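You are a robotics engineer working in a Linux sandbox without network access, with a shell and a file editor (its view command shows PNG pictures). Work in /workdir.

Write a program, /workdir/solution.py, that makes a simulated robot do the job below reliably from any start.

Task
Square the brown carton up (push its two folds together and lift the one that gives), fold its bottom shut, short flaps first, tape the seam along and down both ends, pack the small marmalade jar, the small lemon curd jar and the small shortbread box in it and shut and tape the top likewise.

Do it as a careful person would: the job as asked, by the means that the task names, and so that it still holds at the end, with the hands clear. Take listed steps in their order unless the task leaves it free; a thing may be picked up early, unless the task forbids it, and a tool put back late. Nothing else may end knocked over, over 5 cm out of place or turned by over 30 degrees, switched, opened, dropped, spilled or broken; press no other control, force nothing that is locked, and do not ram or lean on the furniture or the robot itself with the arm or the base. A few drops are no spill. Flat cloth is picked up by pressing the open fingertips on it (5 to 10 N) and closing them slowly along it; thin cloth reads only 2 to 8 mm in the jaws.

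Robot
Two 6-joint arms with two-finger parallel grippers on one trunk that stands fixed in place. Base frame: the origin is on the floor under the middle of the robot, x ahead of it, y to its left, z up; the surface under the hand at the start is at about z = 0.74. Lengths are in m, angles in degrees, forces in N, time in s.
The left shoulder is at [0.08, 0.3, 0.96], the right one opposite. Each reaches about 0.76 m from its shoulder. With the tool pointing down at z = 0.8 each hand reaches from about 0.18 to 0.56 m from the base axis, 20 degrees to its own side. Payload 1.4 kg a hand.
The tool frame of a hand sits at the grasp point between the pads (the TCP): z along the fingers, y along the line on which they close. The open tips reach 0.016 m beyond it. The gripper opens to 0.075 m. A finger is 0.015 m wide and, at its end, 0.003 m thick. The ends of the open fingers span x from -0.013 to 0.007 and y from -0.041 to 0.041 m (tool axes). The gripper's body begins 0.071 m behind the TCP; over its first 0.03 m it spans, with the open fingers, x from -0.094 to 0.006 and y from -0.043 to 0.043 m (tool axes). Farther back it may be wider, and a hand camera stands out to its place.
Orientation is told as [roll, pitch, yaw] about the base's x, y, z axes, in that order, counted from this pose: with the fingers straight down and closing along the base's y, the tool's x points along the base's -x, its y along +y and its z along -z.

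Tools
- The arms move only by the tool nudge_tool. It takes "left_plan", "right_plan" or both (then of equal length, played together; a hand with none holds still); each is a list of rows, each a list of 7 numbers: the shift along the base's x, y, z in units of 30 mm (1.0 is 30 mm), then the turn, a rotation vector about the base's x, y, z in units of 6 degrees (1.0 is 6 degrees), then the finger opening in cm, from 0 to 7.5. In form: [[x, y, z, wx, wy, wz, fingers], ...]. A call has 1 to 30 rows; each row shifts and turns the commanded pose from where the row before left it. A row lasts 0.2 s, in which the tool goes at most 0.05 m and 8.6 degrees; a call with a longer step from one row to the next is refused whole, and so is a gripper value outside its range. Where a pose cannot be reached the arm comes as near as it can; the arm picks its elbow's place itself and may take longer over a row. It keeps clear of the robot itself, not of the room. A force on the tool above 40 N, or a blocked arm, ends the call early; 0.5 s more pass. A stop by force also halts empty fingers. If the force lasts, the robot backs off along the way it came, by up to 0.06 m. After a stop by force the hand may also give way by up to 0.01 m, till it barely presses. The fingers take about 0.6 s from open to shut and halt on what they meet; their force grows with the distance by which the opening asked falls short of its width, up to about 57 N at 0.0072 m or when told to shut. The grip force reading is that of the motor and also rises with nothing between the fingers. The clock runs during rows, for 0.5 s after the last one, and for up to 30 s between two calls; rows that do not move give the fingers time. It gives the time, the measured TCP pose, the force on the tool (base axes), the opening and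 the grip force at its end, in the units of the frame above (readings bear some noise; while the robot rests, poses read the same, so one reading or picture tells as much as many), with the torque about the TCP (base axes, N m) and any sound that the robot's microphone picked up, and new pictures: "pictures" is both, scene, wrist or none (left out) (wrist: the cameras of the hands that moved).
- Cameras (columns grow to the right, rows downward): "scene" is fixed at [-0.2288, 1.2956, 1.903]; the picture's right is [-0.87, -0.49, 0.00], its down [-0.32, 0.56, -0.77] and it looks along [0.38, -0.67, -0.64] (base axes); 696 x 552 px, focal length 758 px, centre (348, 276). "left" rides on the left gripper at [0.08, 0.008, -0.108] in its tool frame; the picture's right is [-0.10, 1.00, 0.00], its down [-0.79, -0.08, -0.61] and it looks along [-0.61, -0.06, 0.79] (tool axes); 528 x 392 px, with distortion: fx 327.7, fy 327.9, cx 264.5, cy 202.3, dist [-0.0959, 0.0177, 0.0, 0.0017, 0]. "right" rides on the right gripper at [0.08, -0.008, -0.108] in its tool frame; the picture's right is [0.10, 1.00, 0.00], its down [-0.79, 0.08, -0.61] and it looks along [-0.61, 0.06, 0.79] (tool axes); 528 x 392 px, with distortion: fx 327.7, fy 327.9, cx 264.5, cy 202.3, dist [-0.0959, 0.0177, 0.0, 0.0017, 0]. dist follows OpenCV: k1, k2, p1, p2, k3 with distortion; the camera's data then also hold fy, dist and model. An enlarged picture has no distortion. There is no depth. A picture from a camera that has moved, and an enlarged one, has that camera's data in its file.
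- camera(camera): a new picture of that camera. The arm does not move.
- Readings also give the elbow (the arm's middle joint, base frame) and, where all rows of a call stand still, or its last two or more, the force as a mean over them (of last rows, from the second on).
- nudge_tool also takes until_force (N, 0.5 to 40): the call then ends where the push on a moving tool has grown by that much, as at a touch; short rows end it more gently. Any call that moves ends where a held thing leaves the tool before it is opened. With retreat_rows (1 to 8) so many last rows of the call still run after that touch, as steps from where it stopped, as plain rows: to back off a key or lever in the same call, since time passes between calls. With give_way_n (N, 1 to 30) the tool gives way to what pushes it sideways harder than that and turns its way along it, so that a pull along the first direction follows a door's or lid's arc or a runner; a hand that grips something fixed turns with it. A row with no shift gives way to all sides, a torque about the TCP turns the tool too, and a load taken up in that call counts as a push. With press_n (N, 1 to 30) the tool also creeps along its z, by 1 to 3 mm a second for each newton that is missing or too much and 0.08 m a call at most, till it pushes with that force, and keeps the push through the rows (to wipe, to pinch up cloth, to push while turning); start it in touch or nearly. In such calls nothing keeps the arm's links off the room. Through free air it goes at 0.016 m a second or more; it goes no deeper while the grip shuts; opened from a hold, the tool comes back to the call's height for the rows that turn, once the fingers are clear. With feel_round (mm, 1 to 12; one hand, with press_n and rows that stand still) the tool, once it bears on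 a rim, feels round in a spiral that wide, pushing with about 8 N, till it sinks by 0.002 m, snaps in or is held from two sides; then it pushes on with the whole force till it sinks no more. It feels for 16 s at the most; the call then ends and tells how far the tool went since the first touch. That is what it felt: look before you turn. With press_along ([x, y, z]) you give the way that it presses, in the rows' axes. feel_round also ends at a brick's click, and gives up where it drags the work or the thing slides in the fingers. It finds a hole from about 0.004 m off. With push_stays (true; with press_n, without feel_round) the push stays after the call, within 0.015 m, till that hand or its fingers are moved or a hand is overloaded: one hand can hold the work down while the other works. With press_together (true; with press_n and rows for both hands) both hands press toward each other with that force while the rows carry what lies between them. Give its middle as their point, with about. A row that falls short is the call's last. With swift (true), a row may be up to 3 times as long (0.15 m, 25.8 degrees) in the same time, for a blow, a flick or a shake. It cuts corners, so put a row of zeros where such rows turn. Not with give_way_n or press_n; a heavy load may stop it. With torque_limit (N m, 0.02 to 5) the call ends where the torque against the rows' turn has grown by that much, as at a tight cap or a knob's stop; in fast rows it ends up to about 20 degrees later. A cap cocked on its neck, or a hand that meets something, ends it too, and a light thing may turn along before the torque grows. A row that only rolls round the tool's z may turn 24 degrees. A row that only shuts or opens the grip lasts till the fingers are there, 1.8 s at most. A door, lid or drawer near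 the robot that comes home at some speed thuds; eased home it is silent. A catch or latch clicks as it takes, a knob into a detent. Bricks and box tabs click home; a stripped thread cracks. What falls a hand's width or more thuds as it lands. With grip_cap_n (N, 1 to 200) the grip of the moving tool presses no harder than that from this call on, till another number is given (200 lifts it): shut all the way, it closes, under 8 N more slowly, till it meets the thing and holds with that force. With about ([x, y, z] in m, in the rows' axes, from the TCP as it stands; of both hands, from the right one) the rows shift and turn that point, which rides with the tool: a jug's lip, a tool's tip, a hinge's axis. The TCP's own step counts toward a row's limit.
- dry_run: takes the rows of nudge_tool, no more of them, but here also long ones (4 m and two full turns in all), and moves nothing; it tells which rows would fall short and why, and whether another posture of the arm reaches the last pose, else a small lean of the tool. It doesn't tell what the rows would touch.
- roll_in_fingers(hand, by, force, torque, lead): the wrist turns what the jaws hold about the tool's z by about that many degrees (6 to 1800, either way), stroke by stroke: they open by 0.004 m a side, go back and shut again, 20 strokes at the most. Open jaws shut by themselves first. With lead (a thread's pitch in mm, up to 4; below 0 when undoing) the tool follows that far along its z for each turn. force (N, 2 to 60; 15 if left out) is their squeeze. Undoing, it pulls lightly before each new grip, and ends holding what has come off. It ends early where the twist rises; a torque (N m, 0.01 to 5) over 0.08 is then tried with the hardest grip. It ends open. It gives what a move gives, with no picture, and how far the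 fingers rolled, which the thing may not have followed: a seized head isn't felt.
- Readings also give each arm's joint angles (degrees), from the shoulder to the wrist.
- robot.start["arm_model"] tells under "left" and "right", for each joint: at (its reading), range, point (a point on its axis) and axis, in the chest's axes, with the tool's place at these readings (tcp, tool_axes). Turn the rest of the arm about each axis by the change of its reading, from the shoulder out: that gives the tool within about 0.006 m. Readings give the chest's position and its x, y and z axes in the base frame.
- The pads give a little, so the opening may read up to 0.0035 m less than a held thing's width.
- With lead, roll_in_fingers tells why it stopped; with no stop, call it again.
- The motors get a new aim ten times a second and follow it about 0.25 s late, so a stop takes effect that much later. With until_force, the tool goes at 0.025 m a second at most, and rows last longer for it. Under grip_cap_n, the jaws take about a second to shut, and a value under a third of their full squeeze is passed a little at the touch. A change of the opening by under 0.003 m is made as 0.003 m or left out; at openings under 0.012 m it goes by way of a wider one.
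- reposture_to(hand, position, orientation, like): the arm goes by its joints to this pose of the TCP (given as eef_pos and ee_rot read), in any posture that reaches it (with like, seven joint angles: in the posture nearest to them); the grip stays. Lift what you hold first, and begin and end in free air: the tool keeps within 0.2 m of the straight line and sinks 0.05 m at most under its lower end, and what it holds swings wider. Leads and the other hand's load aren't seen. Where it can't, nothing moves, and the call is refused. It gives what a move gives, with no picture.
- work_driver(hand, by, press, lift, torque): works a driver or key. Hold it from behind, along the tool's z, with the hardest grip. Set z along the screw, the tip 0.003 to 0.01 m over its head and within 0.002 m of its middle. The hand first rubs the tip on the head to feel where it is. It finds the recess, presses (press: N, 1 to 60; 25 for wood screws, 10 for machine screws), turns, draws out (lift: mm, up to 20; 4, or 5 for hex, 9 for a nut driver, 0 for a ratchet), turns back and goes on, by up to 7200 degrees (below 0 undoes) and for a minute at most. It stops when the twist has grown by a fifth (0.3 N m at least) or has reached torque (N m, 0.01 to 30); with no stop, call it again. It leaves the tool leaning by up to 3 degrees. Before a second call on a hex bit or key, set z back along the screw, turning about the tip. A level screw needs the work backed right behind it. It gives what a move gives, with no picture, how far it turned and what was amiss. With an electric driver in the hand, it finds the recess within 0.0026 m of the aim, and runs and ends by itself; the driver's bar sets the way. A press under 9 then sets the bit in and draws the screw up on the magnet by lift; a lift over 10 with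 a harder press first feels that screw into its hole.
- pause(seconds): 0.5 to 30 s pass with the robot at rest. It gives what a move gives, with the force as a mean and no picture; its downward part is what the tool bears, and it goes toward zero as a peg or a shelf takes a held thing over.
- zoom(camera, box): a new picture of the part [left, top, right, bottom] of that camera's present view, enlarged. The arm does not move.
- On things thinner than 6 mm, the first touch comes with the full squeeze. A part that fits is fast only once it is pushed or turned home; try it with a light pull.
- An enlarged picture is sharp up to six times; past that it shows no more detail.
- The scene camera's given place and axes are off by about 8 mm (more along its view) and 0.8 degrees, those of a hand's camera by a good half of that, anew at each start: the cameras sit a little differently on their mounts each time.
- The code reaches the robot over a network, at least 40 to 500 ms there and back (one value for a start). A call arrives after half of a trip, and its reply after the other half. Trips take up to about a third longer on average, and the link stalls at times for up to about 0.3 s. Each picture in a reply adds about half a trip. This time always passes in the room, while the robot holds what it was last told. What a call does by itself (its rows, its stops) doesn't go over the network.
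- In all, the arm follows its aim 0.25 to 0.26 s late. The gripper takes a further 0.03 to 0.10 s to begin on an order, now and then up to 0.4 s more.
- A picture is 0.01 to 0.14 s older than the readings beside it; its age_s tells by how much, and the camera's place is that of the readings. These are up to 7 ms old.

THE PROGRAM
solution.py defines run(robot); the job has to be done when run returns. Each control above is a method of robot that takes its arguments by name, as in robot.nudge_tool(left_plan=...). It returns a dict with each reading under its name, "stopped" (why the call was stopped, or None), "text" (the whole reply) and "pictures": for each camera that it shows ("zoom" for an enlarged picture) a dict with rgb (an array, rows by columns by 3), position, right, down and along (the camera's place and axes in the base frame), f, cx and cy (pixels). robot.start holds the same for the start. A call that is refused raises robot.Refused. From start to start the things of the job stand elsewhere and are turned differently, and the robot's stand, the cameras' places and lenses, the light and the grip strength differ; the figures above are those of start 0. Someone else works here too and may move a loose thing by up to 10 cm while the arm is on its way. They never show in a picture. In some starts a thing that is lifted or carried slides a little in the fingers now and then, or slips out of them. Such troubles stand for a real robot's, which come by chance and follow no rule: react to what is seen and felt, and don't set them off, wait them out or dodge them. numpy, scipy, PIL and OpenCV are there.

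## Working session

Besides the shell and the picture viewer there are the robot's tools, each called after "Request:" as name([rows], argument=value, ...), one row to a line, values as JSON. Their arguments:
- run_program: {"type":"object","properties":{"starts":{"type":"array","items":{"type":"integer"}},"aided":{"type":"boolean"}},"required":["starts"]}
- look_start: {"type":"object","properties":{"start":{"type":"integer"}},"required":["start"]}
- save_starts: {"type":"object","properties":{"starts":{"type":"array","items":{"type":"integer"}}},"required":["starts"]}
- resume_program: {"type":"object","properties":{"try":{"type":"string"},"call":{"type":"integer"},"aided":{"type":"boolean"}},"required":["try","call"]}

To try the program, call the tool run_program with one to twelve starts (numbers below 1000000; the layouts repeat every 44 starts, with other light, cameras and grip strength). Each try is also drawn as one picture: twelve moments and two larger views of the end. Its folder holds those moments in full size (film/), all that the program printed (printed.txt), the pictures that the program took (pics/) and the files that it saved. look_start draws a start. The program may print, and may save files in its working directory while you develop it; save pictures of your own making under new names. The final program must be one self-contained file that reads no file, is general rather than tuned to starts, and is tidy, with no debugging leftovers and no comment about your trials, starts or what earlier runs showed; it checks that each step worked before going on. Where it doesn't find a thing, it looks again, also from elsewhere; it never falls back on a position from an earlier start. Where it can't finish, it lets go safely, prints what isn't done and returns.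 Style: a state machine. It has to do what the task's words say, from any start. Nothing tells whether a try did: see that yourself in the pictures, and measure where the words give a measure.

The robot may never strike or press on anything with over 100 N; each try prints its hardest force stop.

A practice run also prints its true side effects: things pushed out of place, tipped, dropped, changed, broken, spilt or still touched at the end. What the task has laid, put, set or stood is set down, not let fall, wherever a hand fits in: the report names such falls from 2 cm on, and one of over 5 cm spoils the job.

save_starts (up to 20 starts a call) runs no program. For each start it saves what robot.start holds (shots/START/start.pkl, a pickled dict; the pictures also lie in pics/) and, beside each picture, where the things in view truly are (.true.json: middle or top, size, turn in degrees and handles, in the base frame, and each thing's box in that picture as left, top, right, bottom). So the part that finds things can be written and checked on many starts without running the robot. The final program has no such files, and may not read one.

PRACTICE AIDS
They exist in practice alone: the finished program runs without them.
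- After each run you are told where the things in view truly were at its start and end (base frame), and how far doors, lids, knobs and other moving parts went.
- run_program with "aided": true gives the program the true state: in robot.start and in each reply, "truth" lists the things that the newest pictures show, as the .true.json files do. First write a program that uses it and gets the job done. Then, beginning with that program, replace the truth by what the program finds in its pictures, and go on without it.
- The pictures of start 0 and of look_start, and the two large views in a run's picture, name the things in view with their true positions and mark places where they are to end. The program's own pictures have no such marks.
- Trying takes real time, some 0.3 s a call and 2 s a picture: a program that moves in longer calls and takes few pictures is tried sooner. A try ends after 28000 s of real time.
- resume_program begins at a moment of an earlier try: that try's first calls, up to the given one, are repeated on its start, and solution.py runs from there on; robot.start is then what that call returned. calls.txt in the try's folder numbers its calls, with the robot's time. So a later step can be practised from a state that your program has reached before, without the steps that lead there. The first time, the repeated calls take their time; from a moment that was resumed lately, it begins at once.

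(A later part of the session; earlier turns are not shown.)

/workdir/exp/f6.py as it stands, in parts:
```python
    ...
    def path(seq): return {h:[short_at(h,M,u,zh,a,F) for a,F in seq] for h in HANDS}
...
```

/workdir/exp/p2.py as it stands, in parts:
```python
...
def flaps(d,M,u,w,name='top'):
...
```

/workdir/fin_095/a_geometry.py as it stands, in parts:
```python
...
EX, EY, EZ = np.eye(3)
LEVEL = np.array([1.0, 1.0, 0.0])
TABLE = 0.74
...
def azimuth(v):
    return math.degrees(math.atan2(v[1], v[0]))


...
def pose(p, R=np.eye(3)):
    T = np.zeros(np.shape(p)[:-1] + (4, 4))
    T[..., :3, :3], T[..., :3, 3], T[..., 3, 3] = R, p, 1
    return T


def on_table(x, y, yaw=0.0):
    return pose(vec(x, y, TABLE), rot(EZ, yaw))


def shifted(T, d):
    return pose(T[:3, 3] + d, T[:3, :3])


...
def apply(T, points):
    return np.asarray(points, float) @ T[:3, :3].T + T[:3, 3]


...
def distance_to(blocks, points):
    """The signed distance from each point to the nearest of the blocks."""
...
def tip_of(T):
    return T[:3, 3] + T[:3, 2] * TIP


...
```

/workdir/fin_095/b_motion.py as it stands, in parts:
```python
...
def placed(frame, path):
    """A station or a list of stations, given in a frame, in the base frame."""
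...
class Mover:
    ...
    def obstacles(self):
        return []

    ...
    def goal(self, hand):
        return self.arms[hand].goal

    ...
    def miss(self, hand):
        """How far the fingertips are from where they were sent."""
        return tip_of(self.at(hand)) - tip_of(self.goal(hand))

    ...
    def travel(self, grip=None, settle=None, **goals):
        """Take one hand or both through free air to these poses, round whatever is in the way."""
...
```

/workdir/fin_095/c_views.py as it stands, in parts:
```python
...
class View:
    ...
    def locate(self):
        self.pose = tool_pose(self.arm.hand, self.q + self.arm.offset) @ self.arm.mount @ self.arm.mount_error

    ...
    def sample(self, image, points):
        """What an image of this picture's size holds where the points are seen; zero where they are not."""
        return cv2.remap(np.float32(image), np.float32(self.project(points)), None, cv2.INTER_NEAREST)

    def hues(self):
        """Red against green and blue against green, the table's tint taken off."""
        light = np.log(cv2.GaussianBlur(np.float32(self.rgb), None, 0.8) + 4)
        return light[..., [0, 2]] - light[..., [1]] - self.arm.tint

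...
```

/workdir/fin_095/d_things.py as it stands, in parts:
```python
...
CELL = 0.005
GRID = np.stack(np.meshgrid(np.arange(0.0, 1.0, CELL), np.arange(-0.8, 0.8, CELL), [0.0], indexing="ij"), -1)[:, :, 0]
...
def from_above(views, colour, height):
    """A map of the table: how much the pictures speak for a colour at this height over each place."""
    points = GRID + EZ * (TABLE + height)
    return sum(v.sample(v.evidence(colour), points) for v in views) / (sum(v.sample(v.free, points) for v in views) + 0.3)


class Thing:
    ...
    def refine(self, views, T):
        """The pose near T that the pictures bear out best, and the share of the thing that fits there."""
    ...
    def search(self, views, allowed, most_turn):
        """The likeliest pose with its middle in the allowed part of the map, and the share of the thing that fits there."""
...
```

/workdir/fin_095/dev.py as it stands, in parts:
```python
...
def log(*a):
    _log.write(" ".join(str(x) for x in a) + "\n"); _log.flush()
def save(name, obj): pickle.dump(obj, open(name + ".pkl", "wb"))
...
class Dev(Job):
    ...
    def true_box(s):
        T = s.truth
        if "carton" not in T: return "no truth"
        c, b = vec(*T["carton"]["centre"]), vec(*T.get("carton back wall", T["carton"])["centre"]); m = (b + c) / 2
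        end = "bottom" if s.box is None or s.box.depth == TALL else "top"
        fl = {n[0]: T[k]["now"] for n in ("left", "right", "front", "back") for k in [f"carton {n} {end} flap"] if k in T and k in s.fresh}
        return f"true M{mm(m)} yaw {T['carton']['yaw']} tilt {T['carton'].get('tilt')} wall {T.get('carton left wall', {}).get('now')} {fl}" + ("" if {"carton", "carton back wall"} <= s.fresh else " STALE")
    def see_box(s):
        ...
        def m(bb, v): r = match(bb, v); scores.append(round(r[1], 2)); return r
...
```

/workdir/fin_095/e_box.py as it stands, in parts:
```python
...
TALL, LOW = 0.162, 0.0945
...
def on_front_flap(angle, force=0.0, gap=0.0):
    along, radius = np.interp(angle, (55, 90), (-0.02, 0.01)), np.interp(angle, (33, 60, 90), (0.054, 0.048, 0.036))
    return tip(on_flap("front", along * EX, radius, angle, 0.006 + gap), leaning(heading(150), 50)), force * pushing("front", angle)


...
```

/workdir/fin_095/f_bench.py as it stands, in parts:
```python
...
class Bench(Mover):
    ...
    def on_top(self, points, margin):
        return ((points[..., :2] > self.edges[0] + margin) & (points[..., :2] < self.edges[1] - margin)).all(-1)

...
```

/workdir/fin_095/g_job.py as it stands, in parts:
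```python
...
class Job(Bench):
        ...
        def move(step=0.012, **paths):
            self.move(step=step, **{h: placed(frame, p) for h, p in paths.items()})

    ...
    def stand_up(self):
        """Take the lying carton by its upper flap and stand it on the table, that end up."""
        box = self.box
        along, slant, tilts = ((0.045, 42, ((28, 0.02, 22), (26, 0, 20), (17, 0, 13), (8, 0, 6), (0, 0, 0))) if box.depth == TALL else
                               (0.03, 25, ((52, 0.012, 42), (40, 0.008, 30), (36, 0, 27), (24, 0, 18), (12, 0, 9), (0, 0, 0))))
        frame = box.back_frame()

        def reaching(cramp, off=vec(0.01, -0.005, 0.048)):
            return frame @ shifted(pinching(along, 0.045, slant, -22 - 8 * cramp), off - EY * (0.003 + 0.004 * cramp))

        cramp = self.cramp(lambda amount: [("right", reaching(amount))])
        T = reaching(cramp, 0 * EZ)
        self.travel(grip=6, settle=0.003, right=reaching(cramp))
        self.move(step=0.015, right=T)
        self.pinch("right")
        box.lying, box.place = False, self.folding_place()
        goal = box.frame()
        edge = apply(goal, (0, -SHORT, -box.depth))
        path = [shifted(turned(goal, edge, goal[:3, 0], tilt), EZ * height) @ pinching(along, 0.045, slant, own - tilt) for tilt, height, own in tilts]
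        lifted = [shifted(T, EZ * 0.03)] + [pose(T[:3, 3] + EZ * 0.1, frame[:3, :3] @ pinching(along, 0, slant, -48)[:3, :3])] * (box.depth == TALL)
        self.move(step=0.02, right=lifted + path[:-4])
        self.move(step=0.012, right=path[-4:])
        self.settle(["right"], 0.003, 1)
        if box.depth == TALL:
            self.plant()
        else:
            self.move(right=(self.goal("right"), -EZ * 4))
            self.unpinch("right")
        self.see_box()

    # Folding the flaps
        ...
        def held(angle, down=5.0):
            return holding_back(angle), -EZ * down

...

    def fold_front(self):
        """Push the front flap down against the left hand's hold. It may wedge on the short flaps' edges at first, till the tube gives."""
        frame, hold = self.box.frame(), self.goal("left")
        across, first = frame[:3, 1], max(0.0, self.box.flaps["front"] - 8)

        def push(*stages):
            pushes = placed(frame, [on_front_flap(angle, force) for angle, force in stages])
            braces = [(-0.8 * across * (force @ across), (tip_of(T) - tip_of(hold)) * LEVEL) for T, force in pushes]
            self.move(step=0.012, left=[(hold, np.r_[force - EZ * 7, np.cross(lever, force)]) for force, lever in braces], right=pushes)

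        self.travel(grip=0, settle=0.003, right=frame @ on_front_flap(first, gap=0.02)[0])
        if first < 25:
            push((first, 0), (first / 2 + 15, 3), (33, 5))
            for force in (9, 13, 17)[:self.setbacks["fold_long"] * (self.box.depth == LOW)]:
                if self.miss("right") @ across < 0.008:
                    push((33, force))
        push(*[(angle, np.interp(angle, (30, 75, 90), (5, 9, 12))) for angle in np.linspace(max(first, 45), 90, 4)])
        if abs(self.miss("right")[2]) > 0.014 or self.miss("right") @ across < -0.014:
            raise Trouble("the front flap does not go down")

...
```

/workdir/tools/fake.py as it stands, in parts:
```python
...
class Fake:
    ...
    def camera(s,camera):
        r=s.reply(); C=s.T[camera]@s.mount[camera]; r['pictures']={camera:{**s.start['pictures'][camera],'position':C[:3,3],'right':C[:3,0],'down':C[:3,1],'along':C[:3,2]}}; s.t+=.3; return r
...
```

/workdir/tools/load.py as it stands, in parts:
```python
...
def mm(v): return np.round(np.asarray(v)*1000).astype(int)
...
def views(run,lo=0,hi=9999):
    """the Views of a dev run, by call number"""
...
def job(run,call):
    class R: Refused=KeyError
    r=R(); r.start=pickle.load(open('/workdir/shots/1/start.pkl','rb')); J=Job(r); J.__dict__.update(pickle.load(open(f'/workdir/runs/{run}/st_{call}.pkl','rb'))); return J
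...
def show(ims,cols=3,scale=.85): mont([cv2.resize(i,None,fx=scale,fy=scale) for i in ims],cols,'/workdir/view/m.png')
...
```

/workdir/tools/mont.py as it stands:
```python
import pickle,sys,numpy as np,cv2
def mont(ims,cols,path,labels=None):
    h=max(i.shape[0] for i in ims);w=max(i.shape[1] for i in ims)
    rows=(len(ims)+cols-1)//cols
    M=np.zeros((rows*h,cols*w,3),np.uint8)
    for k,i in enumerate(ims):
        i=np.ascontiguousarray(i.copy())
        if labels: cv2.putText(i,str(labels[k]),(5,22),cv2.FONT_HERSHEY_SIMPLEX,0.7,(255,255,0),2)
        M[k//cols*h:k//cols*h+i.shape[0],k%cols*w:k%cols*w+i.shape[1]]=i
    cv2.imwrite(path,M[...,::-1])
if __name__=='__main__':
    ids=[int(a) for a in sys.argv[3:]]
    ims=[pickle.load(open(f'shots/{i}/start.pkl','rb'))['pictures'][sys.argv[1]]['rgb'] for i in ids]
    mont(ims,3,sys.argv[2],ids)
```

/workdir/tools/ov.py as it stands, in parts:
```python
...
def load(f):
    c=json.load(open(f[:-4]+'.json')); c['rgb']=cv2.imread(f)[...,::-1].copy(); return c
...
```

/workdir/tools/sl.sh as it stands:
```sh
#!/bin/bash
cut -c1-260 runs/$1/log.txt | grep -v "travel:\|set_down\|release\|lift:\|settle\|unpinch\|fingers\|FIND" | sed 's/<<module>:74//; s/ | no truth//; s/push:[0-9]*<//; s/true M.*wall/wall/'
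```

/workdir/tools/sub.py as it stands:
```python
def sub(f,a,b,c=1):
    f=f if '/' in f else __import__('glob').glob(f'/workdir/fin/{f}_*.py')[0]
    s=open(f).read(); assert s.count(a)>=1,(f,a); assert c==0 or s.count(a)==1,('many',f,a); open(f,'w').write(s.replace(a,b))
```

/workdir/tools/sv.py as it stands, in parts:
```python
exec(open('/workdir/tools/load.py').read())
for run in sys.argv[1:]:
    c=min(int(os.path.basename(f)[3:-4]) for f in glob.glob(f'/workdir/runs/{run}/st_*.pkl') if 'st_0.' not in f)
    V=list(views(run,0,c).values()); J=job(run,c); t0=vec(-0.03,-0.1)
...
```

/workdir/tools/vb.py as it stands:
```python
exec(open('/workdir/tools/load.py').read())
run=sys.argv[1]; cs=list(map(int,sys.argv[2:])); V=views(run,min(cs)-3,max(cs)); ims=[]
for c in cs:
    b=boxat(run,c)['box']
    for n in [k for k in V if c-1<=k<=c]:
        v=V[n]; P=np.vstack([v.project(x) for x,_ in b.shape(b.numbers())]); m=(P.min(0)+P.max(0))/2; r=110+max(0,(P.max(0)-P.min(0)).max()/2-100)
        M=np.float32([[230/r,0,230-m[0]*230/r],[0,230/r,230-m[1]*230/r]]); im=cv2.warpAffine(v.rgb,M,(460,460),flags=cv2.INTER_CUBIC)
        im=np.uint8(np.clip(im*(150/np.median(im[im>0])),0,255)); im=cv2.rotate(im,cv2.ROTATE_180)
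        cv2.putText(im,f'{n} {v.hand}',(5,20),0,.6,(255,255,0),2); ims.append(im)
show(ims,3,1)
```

```bash
cd /workdir && cat > /tmp/h.py <<'E'
exec(open('/workdir/tools/load.py').read())
ims=[]
for run,c,xy in (('095_start83',32,(.572,.383)),('095_start100',32,(.696,.32))):
    c=min(int(os.path.basename(f)[3:-4]) for f in glob.glob(f'/workdir/runs/{run}/st_*.pkl') if 'st_0.' not in f)
    V=list(views(run,0,c).values()); J=job(run,c)
    for v in V: v.arm=J.arms[v.hand]; v.locate()
    print([(th.name, None if th.pose is None else (mm(th.pose[:2,3]).tolist(),round(azimuth(th.pose[:3,0])))) for th in (J.flat,J.leaflet,J.gun,*J.items)])
    th=J.items[1]
    allowed = J.on_top(GRID, 0.04) & (distance_to(J.obstacles(th), GRID + EZ * (TABLE + 0.005)) > 0.012)
    T,share=th.search(V,allowed,15); print(mm(T[:2,3]),share, 'allowed at truth',allowed[int(xy[0]/CELL),int((xy[1]+.8)/CELL)],'share at truth',th.refine(V,on_table(*xy))[1],mm(th.refine(V,on_table(*xy))[0][:2,3]))
    maps=[from_above(V,colour,corners[:,2].max()) for corners,colour in th.parts]
    ims+=[np.repeat(np.uint8((m[::-1,::-1]+1)*127)[...,None],3,2) for m in maps+[allowed*2.-1]]
    T=on_table(*xy); P=apply(T,np.array([[(x,y,.062) for x in (-.008,0,.008) for y in (-.008,0,.008)]]))
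    print([(v.hand[0],np.median(v.sample(v.hues(),P)[0],0).round(2).tolist()) for v in V if v.sample(v.free,P).min()>0])
show(ims,3,1.4)
E
python3 /tmp/h.py; grep -E "^==|TROUBLE" runs/095_start100/log.txt | cut -c1-120 | tr '\n' ';' | sed 's/== //g'; echo; tools/sl.sh 095_start92 | sed -n '/crease_left$/,$p' | grep -v "put_by\|^== .*take_stock" | head -75 | cut -c1-150
```

```text
[('carton', ([406, 78], -78)), ('leaflet', ([574, 457], -12)), ('tape gun', ([530, -347], 27)), ('shortbread box', ([392, -169], -13)), ('lemon curd jar', None), ('marmalade jar', None)]
[ 701 -106] 0.023933837488073782 allowed at truth False share at truth -0.056028195374050724 [569 389]
[('l', [0.11999999731779099, -0.10999999940395355]), ('r', [0.12999999523162842, -0.1599999964237213]), ('r', [0.11999999731779099, -0.12999999523162842]), ('r', [0.10999999940395355, -0.12999999523162842]), ('r', [0.09000000357627869, -0.07999999821186066])]
[('carton', ([375, 120], 80)), ('leaflet', ([631, -24], 13)), ('tape gun', ([506, -357], 20)), ('shortbread box', ([442, -201], 1)), ('lemon curd jar', None), ('marmalade jar', None)]
[822 558] 0.010525089047810465 allowed at truth True share at truth 0.10253671549996916 [686 319]
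[('l', [0.17000000178813934, -0.18000000715255737]), ('l', [0.18000000715255737, -0.25]), ('l', [0.18000000715255737, -0.23000000417232513]), ('r', [0.12999999523162842, -0.23000000417232513]), ('r', [0.10999999940395355, -0.15000000596046448])]
c0 t0 real0 survey;!! TROUBLE survey the lemon curd jar is not seen ['survey:1435'];c32 t48 real93 survey;c63 t94 real167 make_room;c75 t113 real198 make_room;c85 t131 real225 drag_flat;c97 t153 real258 square_up;c120 t191 real327 stand_up;c131 t213 real366 fold_left;c140 t230 real407 crease_left;c149 t247 real430 fold_right;c165 t276 real480 fold_long;c187 t315 real548 take_gun;c195 t332 real579 tape;c214 t383 real674 take_stock;c217 t388 real681 steer;c225 t402 real704 steer;c233 t416 real723 steer;c241 t429 real743 take_gun;c253 t452 real793 tape;!! TROUBLE tape the tape has not taken on the carton's top ['tape:1830'];c267 t485 real888 take_stock;c269 t488 real895 take_gun;c278 t507 real942 tape;c298 t558 real1086 inspect_seam;c301 t564 real1097 steer;c309 t576 real1123 roll_over;c318 t594 real1164 stand_up;c333 t622 real1223 pack;c353 t658 real1303 pack;c363 t676 real1335 pack;c381 t704 real1398 pack;c398 t734 real1449 fold_left;c415 t761 real1520 crease_left;c422 t775 real1550 fold_right;c439 t804 real1627 fold_long;c457 t834 real1723 take_gun;c466 t853 real1775 tape;!! TROUBLE tape the tape has not taken on the carton's end ['tape:1848'];c489 t910 real1929 take_stock;c492 t914 real1936 take_gun;c504 t938 real1991 tape;
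== c107 t170 real304 crease_left
   c109 t176 crease_left:1682 L[1, -2, 1] a1 f[1, 0, 8] w43 
   c110 t179 crease_left:1683 L[3, -4, 1] a1 f[3, -5, 2] w11 
   c111 t181 crease_left:1684 L[1, 0, -6] a1 f[-1, -2, -5] w68 
  BOX c114 exp[357, 5][-83, 6, 90, 0, 0, 0] est[364, 11][-83, 6, 47, 0, 1, 0]  sc[0.93] 6s
!! TROUBLE crease_left the left flap springs back ['crease_left:1688']
  BOX c119 exp[364, 11][-83, 6, 47, 0, 1, 0] est[364, 11][-83, 6, 46, 0, 0, 0]  sc[0.92] 5s
== c119 t193 real337 crease_left
   c122 t200 crease_left:1682 L[0, 0, 0] a0 f[0, 2, 6] w44 
   c123 t203 crease_left:1683 L[0, -7, 2] a1 f[6, -6, 3] w11 
   c124 t205 crease_left:1684 L[-2, -5, -4] a1 f[-1, -1, -5] w68 
  BOX c127 exp[364, 11][-83, 6, 90, 0, 0, 0] est[370, 17][-81, 6, 102, 0, 2, 0]  sc[0.9] 7s
== c127 t208 real358 fold_right
   c129 t213 fold_right:1701 L[-1, -1, 0] a1 f[0, 2, 4] w50 
   c131 t216 fold_right:1706 L[4, -1, 1] a1 f[-3, 0, 8] w2 
  BOX c132 exp[371, 10][-81, 6, 102, 0, 2, 0] est[370, 16][-82, 3, 90, 0, 0, 0]  sc[0.98] 1s
   c135 t222 fold_right:1713 R[-2, -5, -8] a2 f[-6, -2, 2] w0 
   c136 t225 fold_right:1714 L[2, 1, 1] a0 f[0, 5, 11] w2 
   c137 t227 fold_right:1715 R[1, 3, 2] a1 f[5, 3, 4] w0 
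   c138 t229 fold_right:1721 L[0, 0, -1] a1 f[-2, 1, 2] w2 
   c139 t231 fold_right:1722 L[0, -3, 0] a1 f[3, 1, 9] w2 
  BOX c141 exp[385, -50][-70, 3, 90, 88, 0, 40] est[387, -52][-70, 2, 90, 93, 6, 44]  sc[0.98] 7s
== c141 t233 real417 fold_long
   c145 t240 fold_front:1741 L[2, -1, -2] a1 f[3, 0, 10] w2 R[-1, 0, 1] a0 f[-12, -5, 1] w0 
   c146 t242 fold_front:1745 L[8, 5, -3] a3 f[1, 0, 11] w2 R[-29, -14, -33] a8 f[-3, 1, 7] w0 
!! TROUBLE fold_long the front flap does not go down ['fold_long:1753', 'fold_front:1747']
  BOX c154 exp[387, -52][-70, 2, 90, 93, 6, 44] est[389, -37][-61, 5, 90, 95, 13, 24]  sc[0.94] 6s
== c154 t259 real464 fold_right
   c157 t265 fold_right:1701 L[1, -1, 3] a1 f[-4, 4, 2] w50 
   c159 t270 fold_right:1706 L[10, 2, 4] a4 f[-8, -3, 3] w2 
  BOX c161 exp[370, 0][-85, 5, 90, 95, 13, 0] est[379, 21][-85, 1, 90, 92, 10, 0]  sc[0.98] 4s
   c165 t280 fold_right:1713 R[-6, -7, -12] a3 f[-8, -4, 1] w0 
   c166 t283 fold_right:1714 L[4, 1, 1] a1 f[1, 2, 9] w2 
   c167 t285 fold_right:1715 R[2, 3, 1] a1 f[4, 3, 3] w0 
   c168 t287 fold_right:1721 L[-1, -1, 0] a1 f[-2, 1, 1] w2 
   c169 t289 fold_right:1722 L[0, -2, 0] a1 f[2, 1, 9] w2 
  BOX c171 exp[385, -50][-70, 1, 90, 88, 10, 40] est[379, -44][-72, -1, 90, 91, 14, 42]  sc[0.98] 5s
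== c171 t291 real525 fold_long
   c175 t297 fold_front:1741 L[0, -2, -1] a1 f[4, 1, 9] w2 R[2, 0, 1] a1 f[-13, -5, 1] w0 
   c176 t299 fold_front:1745 L[7, 5, -2] a3 f[-1, 1, 8] w2 R[-30, -16, -36] a9 f[-2, 1, 7] w0 
!! TROUBLE fold_long the front flap does not go down ['fold_long:1753', 'fold_front:1747']
  BOX c184 exp[379, -44][-72, -1, 90, 91, 14, 42] est[381, -26][-60, 5, 90, 54, 18, 23]  sc[0.94] 5s
== c184 t317 real570 fold_right
   c187 t323 fold_right:1701 L[1, 0, 2] a1 f[-5, 6, 1] w50 
   c189 t328 fold_right:1706 L[11, 2, 5] a4 f[-7, -3, 2] w2 
  BOX c191 exp[370, 0][-85, 5, 90, 54, 18, 0] est[381, 19][-85, 0, 90, 70, 15, 0]  sc[0.98] 4s
   c194 t339 fold_right:1713 R[0, -1, 24] a2 f[-8, -13, 14] w0 
   c195 t341 fold_right:1714 L[24, 27, 10] a9 f[4, 16, 18] w9 
   c196 t343 fold_right:1715 R[3, 2, 1] a1 f[5, 4, 3] w0 
   c197 t345 fold_right:1721 L[-10, -7, 0] a3 f[-5, 2, 5] w3 
   c198 t347 fold_right:1722 L[-10, -8, 0] a3 f[0, 1, 10] w3 
  BOX c200 exp[385, -50][-70, 0, 90, 88, 15, 40] est[366, -50][-73, -3, 90, 88, 6, 42]  sc[0.99] 6s
== c200 t349 real630 fold_long
   c204 t355 fold_front:1741 L[-6, -6, -2] a1 f[4, 0, 10] w2 R[-1, 1, 2] a1 f[-12, -5, 1] w0 
   c205 t357 fold_front:1745 L[3, 3, -2] a2 f[1, -2, 7] w2 R[-26, -13, -31] a7 f[-3, 1, 7] w0 
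!! TROUBLE fold_long the front flap does not go down ['fold_long:1753', 'fold_front:1747']
  BOX c213 exp[366, -50][-73, -3, 90, 88, 6, 42] est[376, -27][-63, 0, 90, 52, 9, 24]  sc[0.92] 6s
== c213 t374 real679 fold_right
   c217 t381 fold_right:1701 L[2, 0, 4] a1 f[-6, 5, 1] w50 
   c219 t386 fold_right:1706 L[12, 3, 6] a4 f[-8, -2, 3] w2 
  BOX c221 exp[370, 0][-85, 0, 90, 52, 9, 0] est[380, 5][-85, 0, 90, 55, 10, 0]  sc[0.98] 4s
   c225 t395 fold_right:1713 R[0, -2, 25] a2 f[-8, -12, 13] w0 
   c226 t397 fold_right:1714 L[26, 26, 13] a8 f[4, 16, 17] w10 
   c227 t399 fold_right:1715 R[0, 1, 1] a1 f[4, 2, 3] w0 
   c228 t402 fold_right:1721 L[-6, -4, 0] a4 f[-5, 4, 5] w3 
   c229 t403 fold_right:1722 L[-7, -6, 1] a3 f[0, 3, 10] w3 
  BOX c231 exp[385, -50][-70, 0, 90, 88, 10, 40] est[377, -53][-67, 0, 90, 94, 10, 45]  sc[0.97] 7s
== c231 t406 real741 fold_long
   c233 t410 fold_front:1741 L[-3, -3, 0] a1 f[3, 0, 8] w2 R[-4, 1, 1] a1 f[-14, -5, 0] w0 
   c234 t412 fold_front:1745 L[6, 6, -2] a3 f[2, -3, 9] w2 R[-21, -2, -19] a5 f[-4, 4, 12] w0 
!! TROUBLE fold_long the front flap does not go down ['fold_long:1753', 'fold_front:1747']
  BOX c242 exp[377, -53][-67, 0, 90, 94, 10, 45] est[389, -40][-62, 5, 90, 77, 6, 24]  sc[0.95] 9s
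== c242 t430 real796 fold_right
   c246 t437 fold_right:1701 L[4, 0, 7] a1 f[-5, 5, 2] w50 
   c248 t442 fold_right:1706 L[12, 1, 7] a5 f[-7, -3, 2] w2 
```

View /workdir/view/m.png

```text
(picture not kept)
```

```bash
cd /workdir && cut -c1-200 runs/095_start113/log.txt | grep -v "travel:\|settle" | sed 's/<<module>:74//; s/ | no truth//; s/ | true.*//' | awk '/ pack$/{p=1} p' | head -70; sed -n '/^def packing_way/,/^$/p' fin/e_box.py; grep -B6 -A3 "TROUBLE steer" runs/095_start113/log.txt | cut -c1-200
```

```text
== c344 t640 real1236 pack
  FIND c346 shortbread box [279, -354] -> [282, -353] 11 share 0.72
   c347 t645 lift:1253<lift:1509 R[-4, -3, 0] a2 f[1, -2, 3] w75 
   c350 t649 fingers:580<lift:1256 R[7, -1, 4] a1 f[2, 0, -1] w49 
   c351 t650 lift:1266<lift:1509 R[10, -1, 3] a2 f[-1, 0, -7] w49 
  BOX c352 exp[363, 10][-86, 1, 3, 2, 77, 4] est[362, 7][-84, 3, 5, 3, 76, 3]  sc[0.96] 2s
   c356 t660 pack:1936 R[1, 4, -1] a1 f[-1, 2, 3] w49 
   c357 t661 pack:1938 R[-12, 1, 2] a3 f[5, 9, 3] w49 
   c358 t662 release:1279<pack:1942 R[-11, 1, 2] a3 f[4, 8, 6] w49 
   c359 t664 fingers:580<release:1280 R[-12, 2, 2] a3 f[0, 1, 0] w61 
   c360 t667 pack:1945 R[1, -2, -3] a1 f[-2, -2, -5] w75 
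  BOX c363 exp[362, 7][-84, 3, 5, 3, 76, 3] est[376, 7][-84, 2, 4, 2, 96, 5]  sc[0.86] 6s
== c363 t669 real1296 pack
  FIND c365 lemon curd jar [500, 360] -> [502, 363] 180 share 0.52
   c366 t675 lift:1253<lift:1509 L[-3, -4, 1] a2 f[2, 1, 3] w75 
   c369 t680 fingers:580<lift:1256 L[2, 1, 2] a1 f[-8, 0, 0] w43 
   c370 t681 lift:1266<lift:1509 L[-1, 1, -12] a1 f[0, 0, -6] w43 
  BOX c371 exp[376, 7][-84, 2, 4, 2, 96, 5] est[379, 9][-84, 1, 4, 0, 98, 6]  sc[0.91] 2s
   c375 t691 pack:1936 L[0, 8, 3] a2 f[-6, 9, -1] w43 
   c376 t692 pack:1938 L[-3, 6, 3] a1 f[1, 0, 5] w43 
   c377 t693 release:1279<pack:1942 L[-3, 5, 2] a1 f[1, 0, 8] w43 
   c378 t695 fingers:580<release:1280 L[-1, 3, -2] a1 f[1, -1, 4] w61 
   c379 t698 pack:1945 L[1, -3, 4] a1 f[-11, 8, -6] w75 
  BOX c382 exp[379, 9][-84, 1, 4, 0, 98, 6] est[378, -31][-83, 1, 2, 2, 91, 4]  sc[0.82] 7s
== c382 t700 real1366 pack
  FIND c384 marmalade jar [400, 360] -> [405, 359] 180 share 0.82
   c385 t706 lift:1253<lift:1509 L[0, -4, 1] a1 f[1, 2, 5] w75 
   c388 t711 fingers:580<lift:1256 L[-3, 1, -2] a1 f[7, 0, 1] w43 
   c389 t712 lift:1266<lift:1509 L[5, 4, -1] a1 f[0, -1, -6] w43 
  BOX c391 exp[378, -31][-83, 1, 2, 2, 91, 4] est[382, -31][-84, 1, 3, 2, 99, 7]  sc[0.9] 4s
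   c395 t723 pack:1936 L[17, -21, 25] a6 f[3, -2, 13] w44 
   c396 t724 pack:1938 L[18, -21, 32] a6 f[5, -3, 15] w44 
   c397 t729 pack:1940 L[5, -5, 6] a2 f[-12, 10, -8] w44 
!! TROUBLE pack the marmalade jar does not reach the carton's bottom ['pack:1941']
   c399 t733 rise:2007<put_by:1995 L[2, -2, 1] a1 f[0, -2, -6] w44 
   c401 t737 set_down:1288<put_by:1996 L[2, 2, -1] a1 f[1, -1, 3] w44 
   c402 t738 release:1279<set_down:1289 L[1, 2, -5] a1 f[-1, 1, 5] w44 
   c403 t740 fingers:580<release:1280 L[1, 3, -5] a1 f[-1, 0, 0] w74 
   c404 t742 set_down:1290<put_by:1996 L[18, 3, 12] a4 f[-2, 1, -4] w74 
== c405 t743 real1457 take_stock
  BOX c408 exp[382, -31][-84, 1, 3, 2, 99, 7] est[380, -32][-84, 1, 4, 4, 114, 6]  sc[0.8] 7s
== c408 t746 real1464 pack
  FIND c410 marmalade jar [405, 359] -> [408, 362] 180 share 0.82
   c411 t752 lift:1253<lift:1509 L[-3, 3, -1] a1 f[0, 1, 4] w74 
   c413 t756 fingers:580<lift:1256 L[-1, 1, -2] a0 f[1, 2, 4] w43 
   c414 t757 lift:1266<lift:1509 L[5, 0, -1] a1 f[1, 1, -7] w43 
  BOX c415 exp[380, -32][-84, 1, 4, 4, 114, 6] est[382, -30][-84, 1, 3, 0, 115, 6]  sc[0.87] 2s
   c419 t767 pack:1936 L[5, 3, 19] a1 f[2, 1, 13] w43 
   c420 t768 pack:1938 L[3, 2, 25] a1 f[1, 1, 14] w43 
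   c421 t772 pack:1940 L[-1, -1, 1] a1 f[-11, 8, -8] w43 
!! TROUBLE pack the marmalade jar does not reach the carton's bottom ['pack:1941']
   c423 t777 rise:2007<put_by:1995 L[-2, 1, -2] a0 f[-1, 0, -6] w43 
   c425 t781 set_down:1288<put_by:1996 L[0, 1, 3] a0 f[1, 0, 1] w43 
   c426 t782 release:1279<set_down:1289 L[-1, 2, -1] a1 f[2, 0, 6] w43 
   c427 t784 fingers:580<release:1280 L[-1, 2, 0] a1 f[0, 0, 0] w75 
   c428 t785 set_down:1290<put_by:1996 L[8, 2, 5] a2 f[0, 0, -4] w75 
== c429 t787 real1555 take_stock
  BOX c432 exp[382, -30][-84, 1, 3, 0, 115, 6] est[375, -13][-85, 2, 5, 3, 111, 6]  sc[0.8] 8s
== c432 t790 real1563 pack
  FIND c436 marmalade jar [408, 362] -> [435, 364] 180 share 0.82
!! TROUBLE pack the marmalade jar has been moved ['pack:1930', 'lift:1509', 'lift:1249']
== c438 t800 real1580 take_stock
  BOX c441 exp[375, -13][-85, 2, 5, 3, 111, 6] est[375, -14][-85, 1, 3, 2, 111, 5]  sc[0.8] 8s
== c441 t803 real1588 pack
  FIND c443 marmalade jar [435, 364] -> [434, 365] 180 share 0.81
   c444 t809 lift:1253<lift:1509 L[-2, 1, 1] a0 f[1, 1, 4] w75 
   c447 t813 fingers:580<lift:1256 L[-4, -2, -1] a1 f[-7, -1, 1] w43 
   c448 t814 lift:1266<lift:1509 L[1, -1, 3] a0 f[1, -2, -7] w43 
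  BOX c449 exp[375, -14][-85, 1, 3, 2, 111, 5] est[379, -14][-83, 1, 2, 0, 115, 6]  sc[0.88] 2s
   c453 t825 pack:1936 L[16, 18, 23] a5 f[2, 4, 18] w43 
def packing_way(thing, packed_jars):
    """The poses of a thing, about the carton's foot, from above it to its place inside. The left third stays free for the left flap."""
    if thing.period > 90:
        stations = ((0.025, 0, 0.186, 0), (0.025, 0, 0.12, 0), (0.025, 0.005, 0.03, 0), (0.035, 0.034, 0.013, 10))
        return [pose(vec(*p), rot(EX, roll)) for *p, roll in stations]
    way_in, end = -0.045, (0.066, 0.012)[packed_jars]
    stations = ((way_in, -0.015, 0.186, 0), (way_in, -0.015, 0.11, 0), (way_in, -0.04, 0.085, 0), (way_in, -0.04, 0.022, 0),
                (end, -0.04, 0.02, -12), (end, -0.04, 0.013, -12))
    return [pose(vec(*p), rot(EY, roll) @ rot(EZ, -90)) for *p, roll in stations]
  BARE 1 0.0 [np.float64(0.0), np.float64(0.0)]
  BOX c247 exp[345, 0][272, -2, 90, 90, 90, 90] est[344, -2][263, -3, 90, 90, 90, 90]  sc[0.92] 7s | no truth
== c247 t438 real759 steer
   c248 t442 travel:565<steer:1880 L[0, 0, 0] a1 f[-12, 2, -4] w60 R[-1, 1, 1] a1 f[3, 6, 3] w60 
   TEXT left joints allow a turn about the tool's z of: [20.0, -220.0] | right joints allow a turn about the tool's z of: [140.0, -100.0] | stops so far: 1, the hardest at 40 N | stopped in row 2 (lef
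   c249 t443 steer:1881<<module>:74 L[-1, -2, 0] a0 f[2, 1, 2] w60 R[0, 0, 0] a0 f[1, -1, -5] w60 stopped in row 2 (left hand): the force on the tool passed its limit at 40 N (the readings are from af
!! TROUBLE steer stopped in row 2 (left hand): the force on the tool passed its limit at 40 N (the readings are from after the stop) ['steer:1881', 'move:540', 'send:2054', 'send:518']
   c250 t448 travel:565<withdraw:2010 R[1, -4, 7] a1 f[-6, 4, -5] w60 
   c251 t453 travel:565<withdraw:2010 L[-3, -1, -1] a2 f[8, 3, 2] w60 
== c251 t453 real786 take_stock
```

```bash
cd /workdir && python3 tools/vb.py 095_start113 344 363 382 >/dev/null 2>&1; cp view/m.png view/n.png; python3 - <<'E'
from PIL import Image
import glob
fs=sorted(glob.glob('runs/095_start83/pics/0[0-3]*_left.png'))[1:7]+sorted(glob.glob('runs/095_start100/pics/0[0-3]*_left.png'))[1:3]
W=Image.new('RGB',(1400,520))
for i,f in enumerate(fs): W.paste(Image.open(f).resize((350,260)),((i%4)*350,(i//4)*260))
W.save('view/m.png')
E
grep "BOX" runs/095_start113/log.txt | tail -14 | head -5 | cut -c1-120; cat fin/e_box.py | sed -n '1,135p'
```

```text
  BOX c300 exp[380, 0][268, -1, 90, 90, 90, 90] est[385, -5][267, -3, 90, 90, 90, 90]  sc[0.92] 8s | no truth
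  BOX c315 exp[398, 1][267, 0, 0, 0, 0, 0] est[614, -29][263, 2, 0, 0, 34, 10] lying sc[0.77, 0.89, 0.84] 25s | no truth
  BOX c333 exp[370, 0][-85, 2, 0, 0, 34, 10] est[506, 27][-85, 2, 5, 3, 77, 8]  sc[0.92, 0.94, 0.93] 23s | no truth
  BOX c344 exp[370, 0][-85, 2, 5, 3, 77, 0] est[363, 10][-86, 1, 3, 2, 77, 4]  sc[0.92] 8s | no truth
  BOX c352 exp[363, 10][-86, 1, 3, 2, 77, 4] est[362, 7][-84, 3, 5, 3, 76, 3]  sc[0.96] 2s | no truth


# ---------------------------------------------------------------- the squared carton

LONG, SHORT, FLAP = 0.102, 0.072, 0.071
TALL, LOW = 0.162, 0.0945
INWARD = {"left": EX, "right": -EX, "front": EY, "back": -EY}


class Box:
    """The squared carton. Its frame has x along the seam, z out of the end being worked on, and its origin between that end's hinges.

    It is TALL while it stands on its unfolded top flaps and LOW once its bottom is shut. Lying, it has its back wall uppermost.
    """

    def __init__(self, place, depth, lying, skew=0.0):
        self.place, self.depth, self.lying, self.skew = vec(*place), depth, lying, skew
        self.flaps = dict.fromkeys(INWARD, 0.0)
        self.creased, self.taped, self.strips, self.sealed = False, {"left": False, "right": False}, 0, False

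    def numbers(self):
        return vec(*self.place, self.skew, *self.flaps.values())

    def take(self, numbers):
        self.place, self.skew, self.flaps = numbers[:3], numbers[3], dict(zip(INWARD, np.maximum(numbers[4:], 0)))

    def swap_ends(self):
        """Count the left end as the right one, and the front as the back."""
        self.take(self.numbers()[[0, 1, 2, 3, 5, 4, 7, 6]] + 180 * np.eye(8)[2])
        self.taped = dict(zip(("right", "left"), (self.taped["left"], self.taped["right"])))

    def frame(self, place=None, skew=None):
        ground, skew = on_table(*(self.place if place is None else place)), self.skew if skew is None else skew
        return ground @ (pose(EZ * (0.002 + SHORT * cos(skew)), rot(EX, 90)) if self.lying else pose(EZ * self.depth))

    def back_frame(self):
        """The frame that it would have if it were pushed square with its back wall held."""
        return self.frame() @ pose(SHORT * vec(sin(self.skew), cos(self.skew) - 1, 0))

    def middle(self):
        return apply(self.frame(), EZ * (0.03 - self.depth / 2))

    def shape(self, numbers):
        """The outer faces of each wall and its flap, and the floor unless one can see through."""
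        T, length, width = self.frame(numbers[:3], numbers[3]), EX * (LONG + 0.002), heading(90 - numbers[3]) * (SHORT + 0.002)
        faces = []
        for middle, half, sunk, angle in zip((-length, length, -width, width), (-width, width, length, -length), (0.004, 0.004, 0, 0), np.maximum(numbers[4:], 0)):
            hinge = np.array([middle - half, middle + half]) - EZ * sunk
            flap = FLAP * (unit(vec(-half[1], half[0], 0)) * sin(angle) + EZ * cos(angle))
            faces += [np.vstack([hinge, hinge - EZ * (self.depth - sunk)]), np.vstack([hinge, hinge + flap])]
        floor = [np.vstack([faces[0][2:], faces[2][2:]])] * (self.depth == LOW or not self.lying)
        return [(apply(T, face), "card") for face in faces + floor]

    def blocks(self):
        half = vec(LONG + 0.002 + SHORT * abs(sin(self.skew)), SHORT + 0.002, 0)
        blocks = [block(self.frame(), -half - EZ * self.depth, half)]
        for (a, b, c, _), _ in self.shape(self.numbers())[1::2]:
            blocks.append(block(pose(a, aim(c - a, b - a)), (0, -0.003, 0), (norm(b - a), 0.003, FLAP)))
        return blocks

    def bare_length(self, views):
        """How much of the seam has, in all these pictures, the same colour as the card beside it."""
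        along, contrasts = np.arange(-0.088, 0.089, 0.008), []
        points = apply(self.frame(), [[(x, y, 0.002) for x in along] for y in (-0.012, -0.008, 0.008, 0.012, -0.044, -0.038, 0.038, 0.044)])
        for view in views:
            light = np.log(view.sample(cv2.blur(view.rgb, (3, 3)), points) + 4)
            contrasts.append(norm(np.median(light[:4], 0) - light[4:].mean(0), axis=1))
        return 0.008 * (np.max(contrasts, 0) < 0.06).sum()

    def match(self, views):
        """Bring its place, skew and flaps into line with the pictures. Gives the score and the share that fits."""
        numbers, _ = fit(views, self.shape, self.numbers(), (0.025, 0.025, 10, 0, 0, 0, 0, 0))
        if self.strips:
            numbers[4:] = 90
        elif not self.lying:
            for i, expected in zip(range(4, 8), self.flaps.values()):
                trials = [np.where(np.arange(8) == i, angle, numbers) for angle in (expected, *range(0, 101, 8))]
                numbers = max(trials, key=lambda trial: agreement(views, self.shape(trial))[0] - 4 * abs(trial[i] - expected))
        numbers, score = fit(views, self.shape, numbers, (0.008, 0.008, 4, 1, 0, 0, 0, 0) if self.strips else (0.008, 0.008, 4, 5, 6, 6, 6, 6))
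        self.take(numbers)
        if self.creased:
            self.flaps["left"] = 90.0
        return score

    def touch_up(self, view):
        """Correct its place by a picture from a hand that is close to it."""
        numbers, (_, share) = fit([view], self.shape, self.numbers(), (0.008, 0.008, 2, 0, 0, 0, 0, 3))
        if share > 0.85 and norm(numbers[:2] - self.place[:2]) < 0.025 and abs(numbers[2] - self.place[2]) < 6:
            self.take(numbers)


# ---------------------------------------------------------------- how the hands meet the carton, in its frame


def pushing(side, angle):
    """The direction in which a flap, folded by this angle, is pushed further."""
    return INWARD[side] * cos(angle) - EZ * sin(angle)


def on_flap(side, along, radius, angle, gap):
    """A point on a folded flap: so far along its hinge, so far from it, and so far off its outer face."""
    hinge = -INWARD[side] * vec(LONG, SHORT, 0) - EZ * 0.004 * abs(INWARD[side][0])
    return hinge + along + radius * pushing(side, angle - 90) - gap * pushing(side, angle)


def pinching(along, radius, slant, angle):
    """The pinch on the back flap, folded by this angle, for the hand on whose side the place `along` lies."""
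    return pose(on_flap("back", EX * along, radius, angle, 0), rot(EX, angle) @ leaning(-np.sign(along) * EX, slant))


def holding_back(angle):
    """The left hand's pinch on the back flap."""
    return pinching(-0.085, 0.05, 74, angle)


def on_short_flap(hand, angle, force=0.0, gap=0.0, along=0.0):
    """Shut fingertips on the short flap on this hand's side, so far from its middle toward the back wall."""
    s, early = SIDE[hand], np.interp(angle, (55, 105), (1, 0))
    along = EY * (along - 0.005 * (1 - early))
    R = rot(EX, 5 + 5 * early) @ leaning(s * heading(s * (12 + 8 * early)), np.interp(angle, (0, 90, 138), (52, 46, 31)))
    return tip(on_flap(hand, along, 0.058, angle, 0.006 + gap), R), force * pushing(hand, angle)


def creasing(angle, force=0.0, aside=0 * EZ):
    """One fingertip on the left flap and the other outside the left wall, so that the flap can be squeezed right round."""
    p = on_flap("left", -0.04 * EY, np.interp(angle, (110, 150), (0.048, 0.044)), angle, 0.003)
    opening = p[0] + LONG + np.interp(angle, (105, 135, 165), (0.021, 0.009, 0.002))
    return tip(p - EX * opening / 2 + aside, leaning(EY, 3)), -EZ * force, round(opening * 100, 2)


def on_front_flap(angle, force=0.0, gap=0.0):
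    along, radius = np.interp(angle, (55, 90), (-0.02, 0.01)), np.interp(angle, (33, 60, 90), (0.054, 0.048, 0.036))
    return tip(on_flap("front", along * EX, radius, angle, 0.006 + gap), leaning(heading(150), 50)), force * pushing("front", angle)
```

View /workdir/view/m.png

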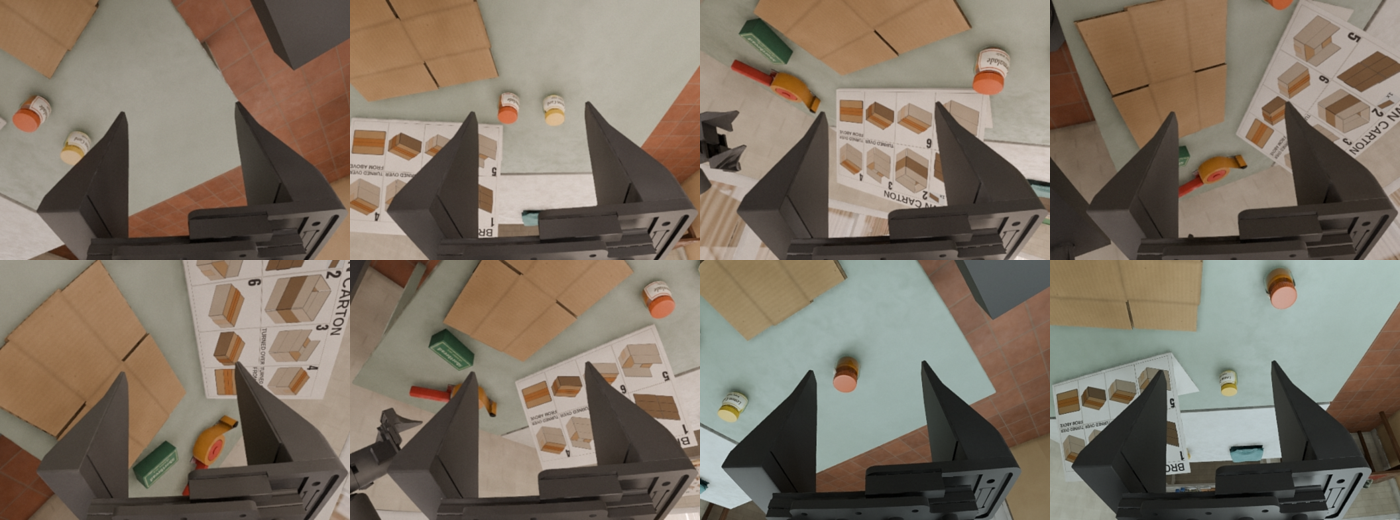

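View /workdir/view/n.png

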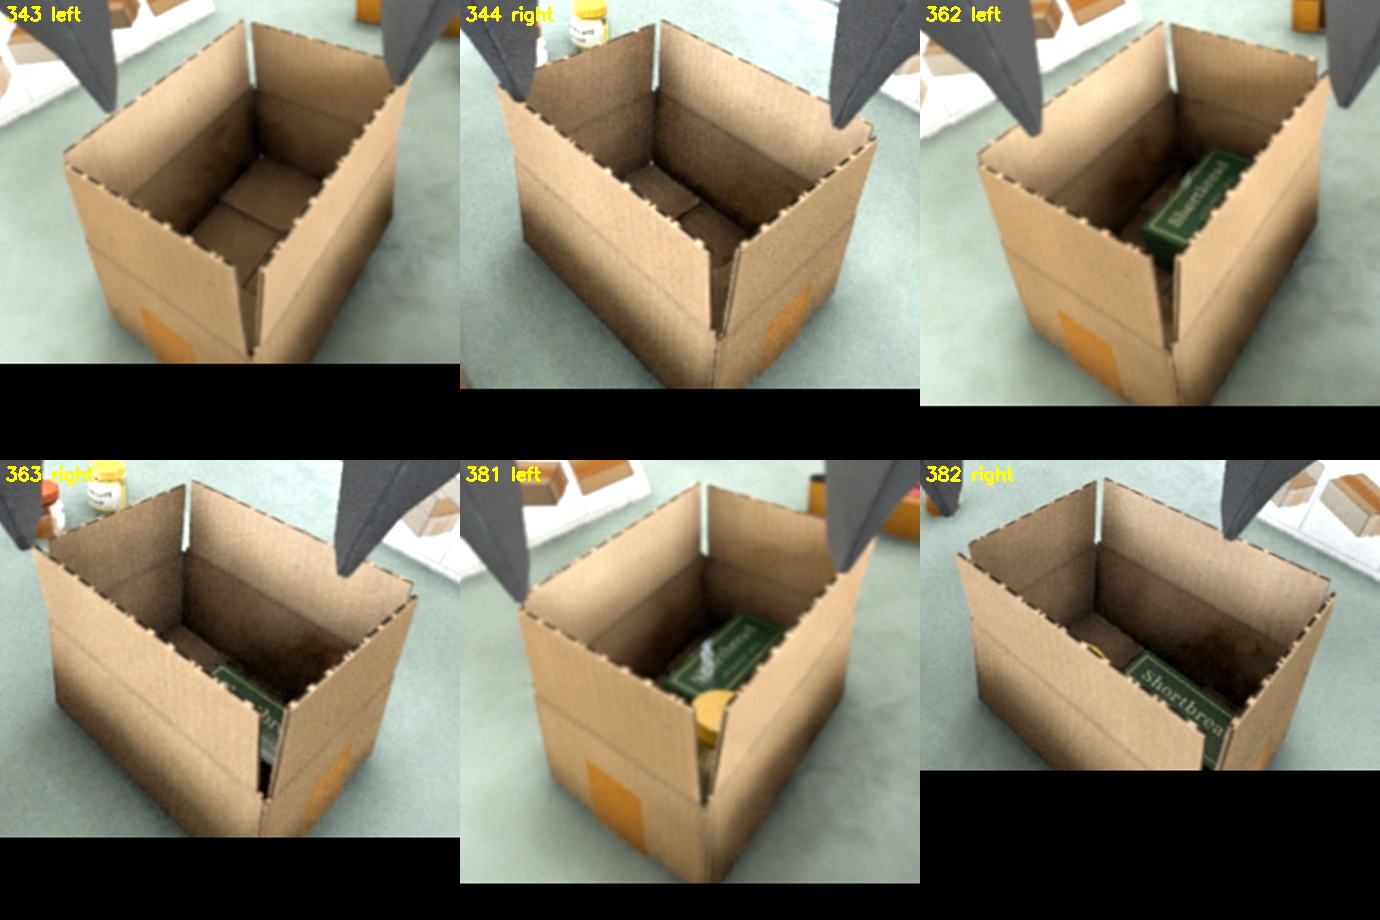

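```bash
cd /workdir && python3 - <<'E'
exec(open('/workdir/tools/sub.py').read())
s=open('fin/g_job.py').read()
a=s.index("        if box.depth == TALL:\n            # Dragging shears"); b=s.index("        self.see_box()\n        if box.flaps[\"right\"] < 60")
s=s[:a]+'''        beyond = shifted(self.pinch_frame, self.pinch_frame[:3, 0] * self.back_stroke())
        self.move(step=0.01, deg=3, left=placed(beyond, [held(44, 2.5), held(44)]))
'''+s[b:]
a=s.index("    def fold_front(self):"); b=s.index("        if abs(self.miss(\"right\")[2]) > 0.014 or self.miss(\"right\") @ across < -0.014:")
s=s[:a]+'''    def back_stroke(self):
        return 0.009 * (self.box.depth == TALL)

    def fold_front(self):
        """Push the front flap down against the left hand's hold.

        Drawing the open tube shears it till a short flap's corner wedges the hinge. So the left hand strokes back while the right one pushes."""
        frame, hold, tries = self.box.frame(), self.goal("left"), self.setbacks["fold_long"]
        along, across, first = frame[:3, 0], frame[:3, 1], max(0.0, self.box.flaps["front"] - 8)

        def push(stages, strokes=(1,), step=0.012):
            holds = [shifted(hold, -along * self.back_stroke() * share) for share in np.resize(strokes, len(stages))]
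            pushes = placed(frame, [on_front_flap(angle, force) for angle, force in stages])
            braces = [(-0.8 * across * (force @ across), (tip_of(T) - tip_of(hold)) * LEVEL) for T, force in pushes]
            self.move(step=step, left=[(T, np.r_[force - EZ * 7, np.cross(lever, force)]) for T, (force, lever) in zip(holds, braces)], right=pushes)

        self.travel(grip=0, settle=0.003, right=frame @ on_front_flap(first, gap=0.02)[0])
        if first < 25:
            push([(first, 0), (first / 2 + 15, 3), (30, 4)], (0,))
            strokes = (1,) if self.box.depth == LOW else (1, -1, 1) if tries else (1,)
            push([(33, 5)] * len(strokes), strokes, 0.002)
            for force in (9, 13, 17)[:tries * (self.box.depth == LOW)]:
                if self.miss("right") @ across < 0.008:
                    push([(33, force)])
        push([(angle, np.interp(angle, (30, 75, 90), (5, 9, 12))) for angle in np.linspace(max(first, 45), 90, 4)])
'''+s[b:]
open('fin/g_job.py','w').write(s)
E
cat > exp/snap.py <<'E'
_mv = Dev.move
def _move(s, *a, **k):
    _mv(s, *a, **k)
    if sys._getframe(1).f_code.co_name in ("push",):
        s.fresh = set(); s.robot.camera(camera="right"); s.robot.camera(camera="left"); log("   SNAP", s.true_box())
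Dev.move = _move
E
./mk.sh "$(cat exp/snap.py)
RESUME=('089_start63',129); UNTIL=lambda s,n: n=='take_gun' or s.before"
```

```text
888:    It is TALL while it stands on its unfolded top flaps and LOW once its bottom is shut. Lying, it has its back wall uppermost.
1730:        Drawing the open tube shears it till a short flap's corner wedges the hinge. So the left hand strokes back while the right one pushes."""
1811:        """Lay a strip up the right end and along the seam while the left hand holds the carton, and cut it beyond the left end."""
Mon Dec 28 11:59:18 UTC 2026
```

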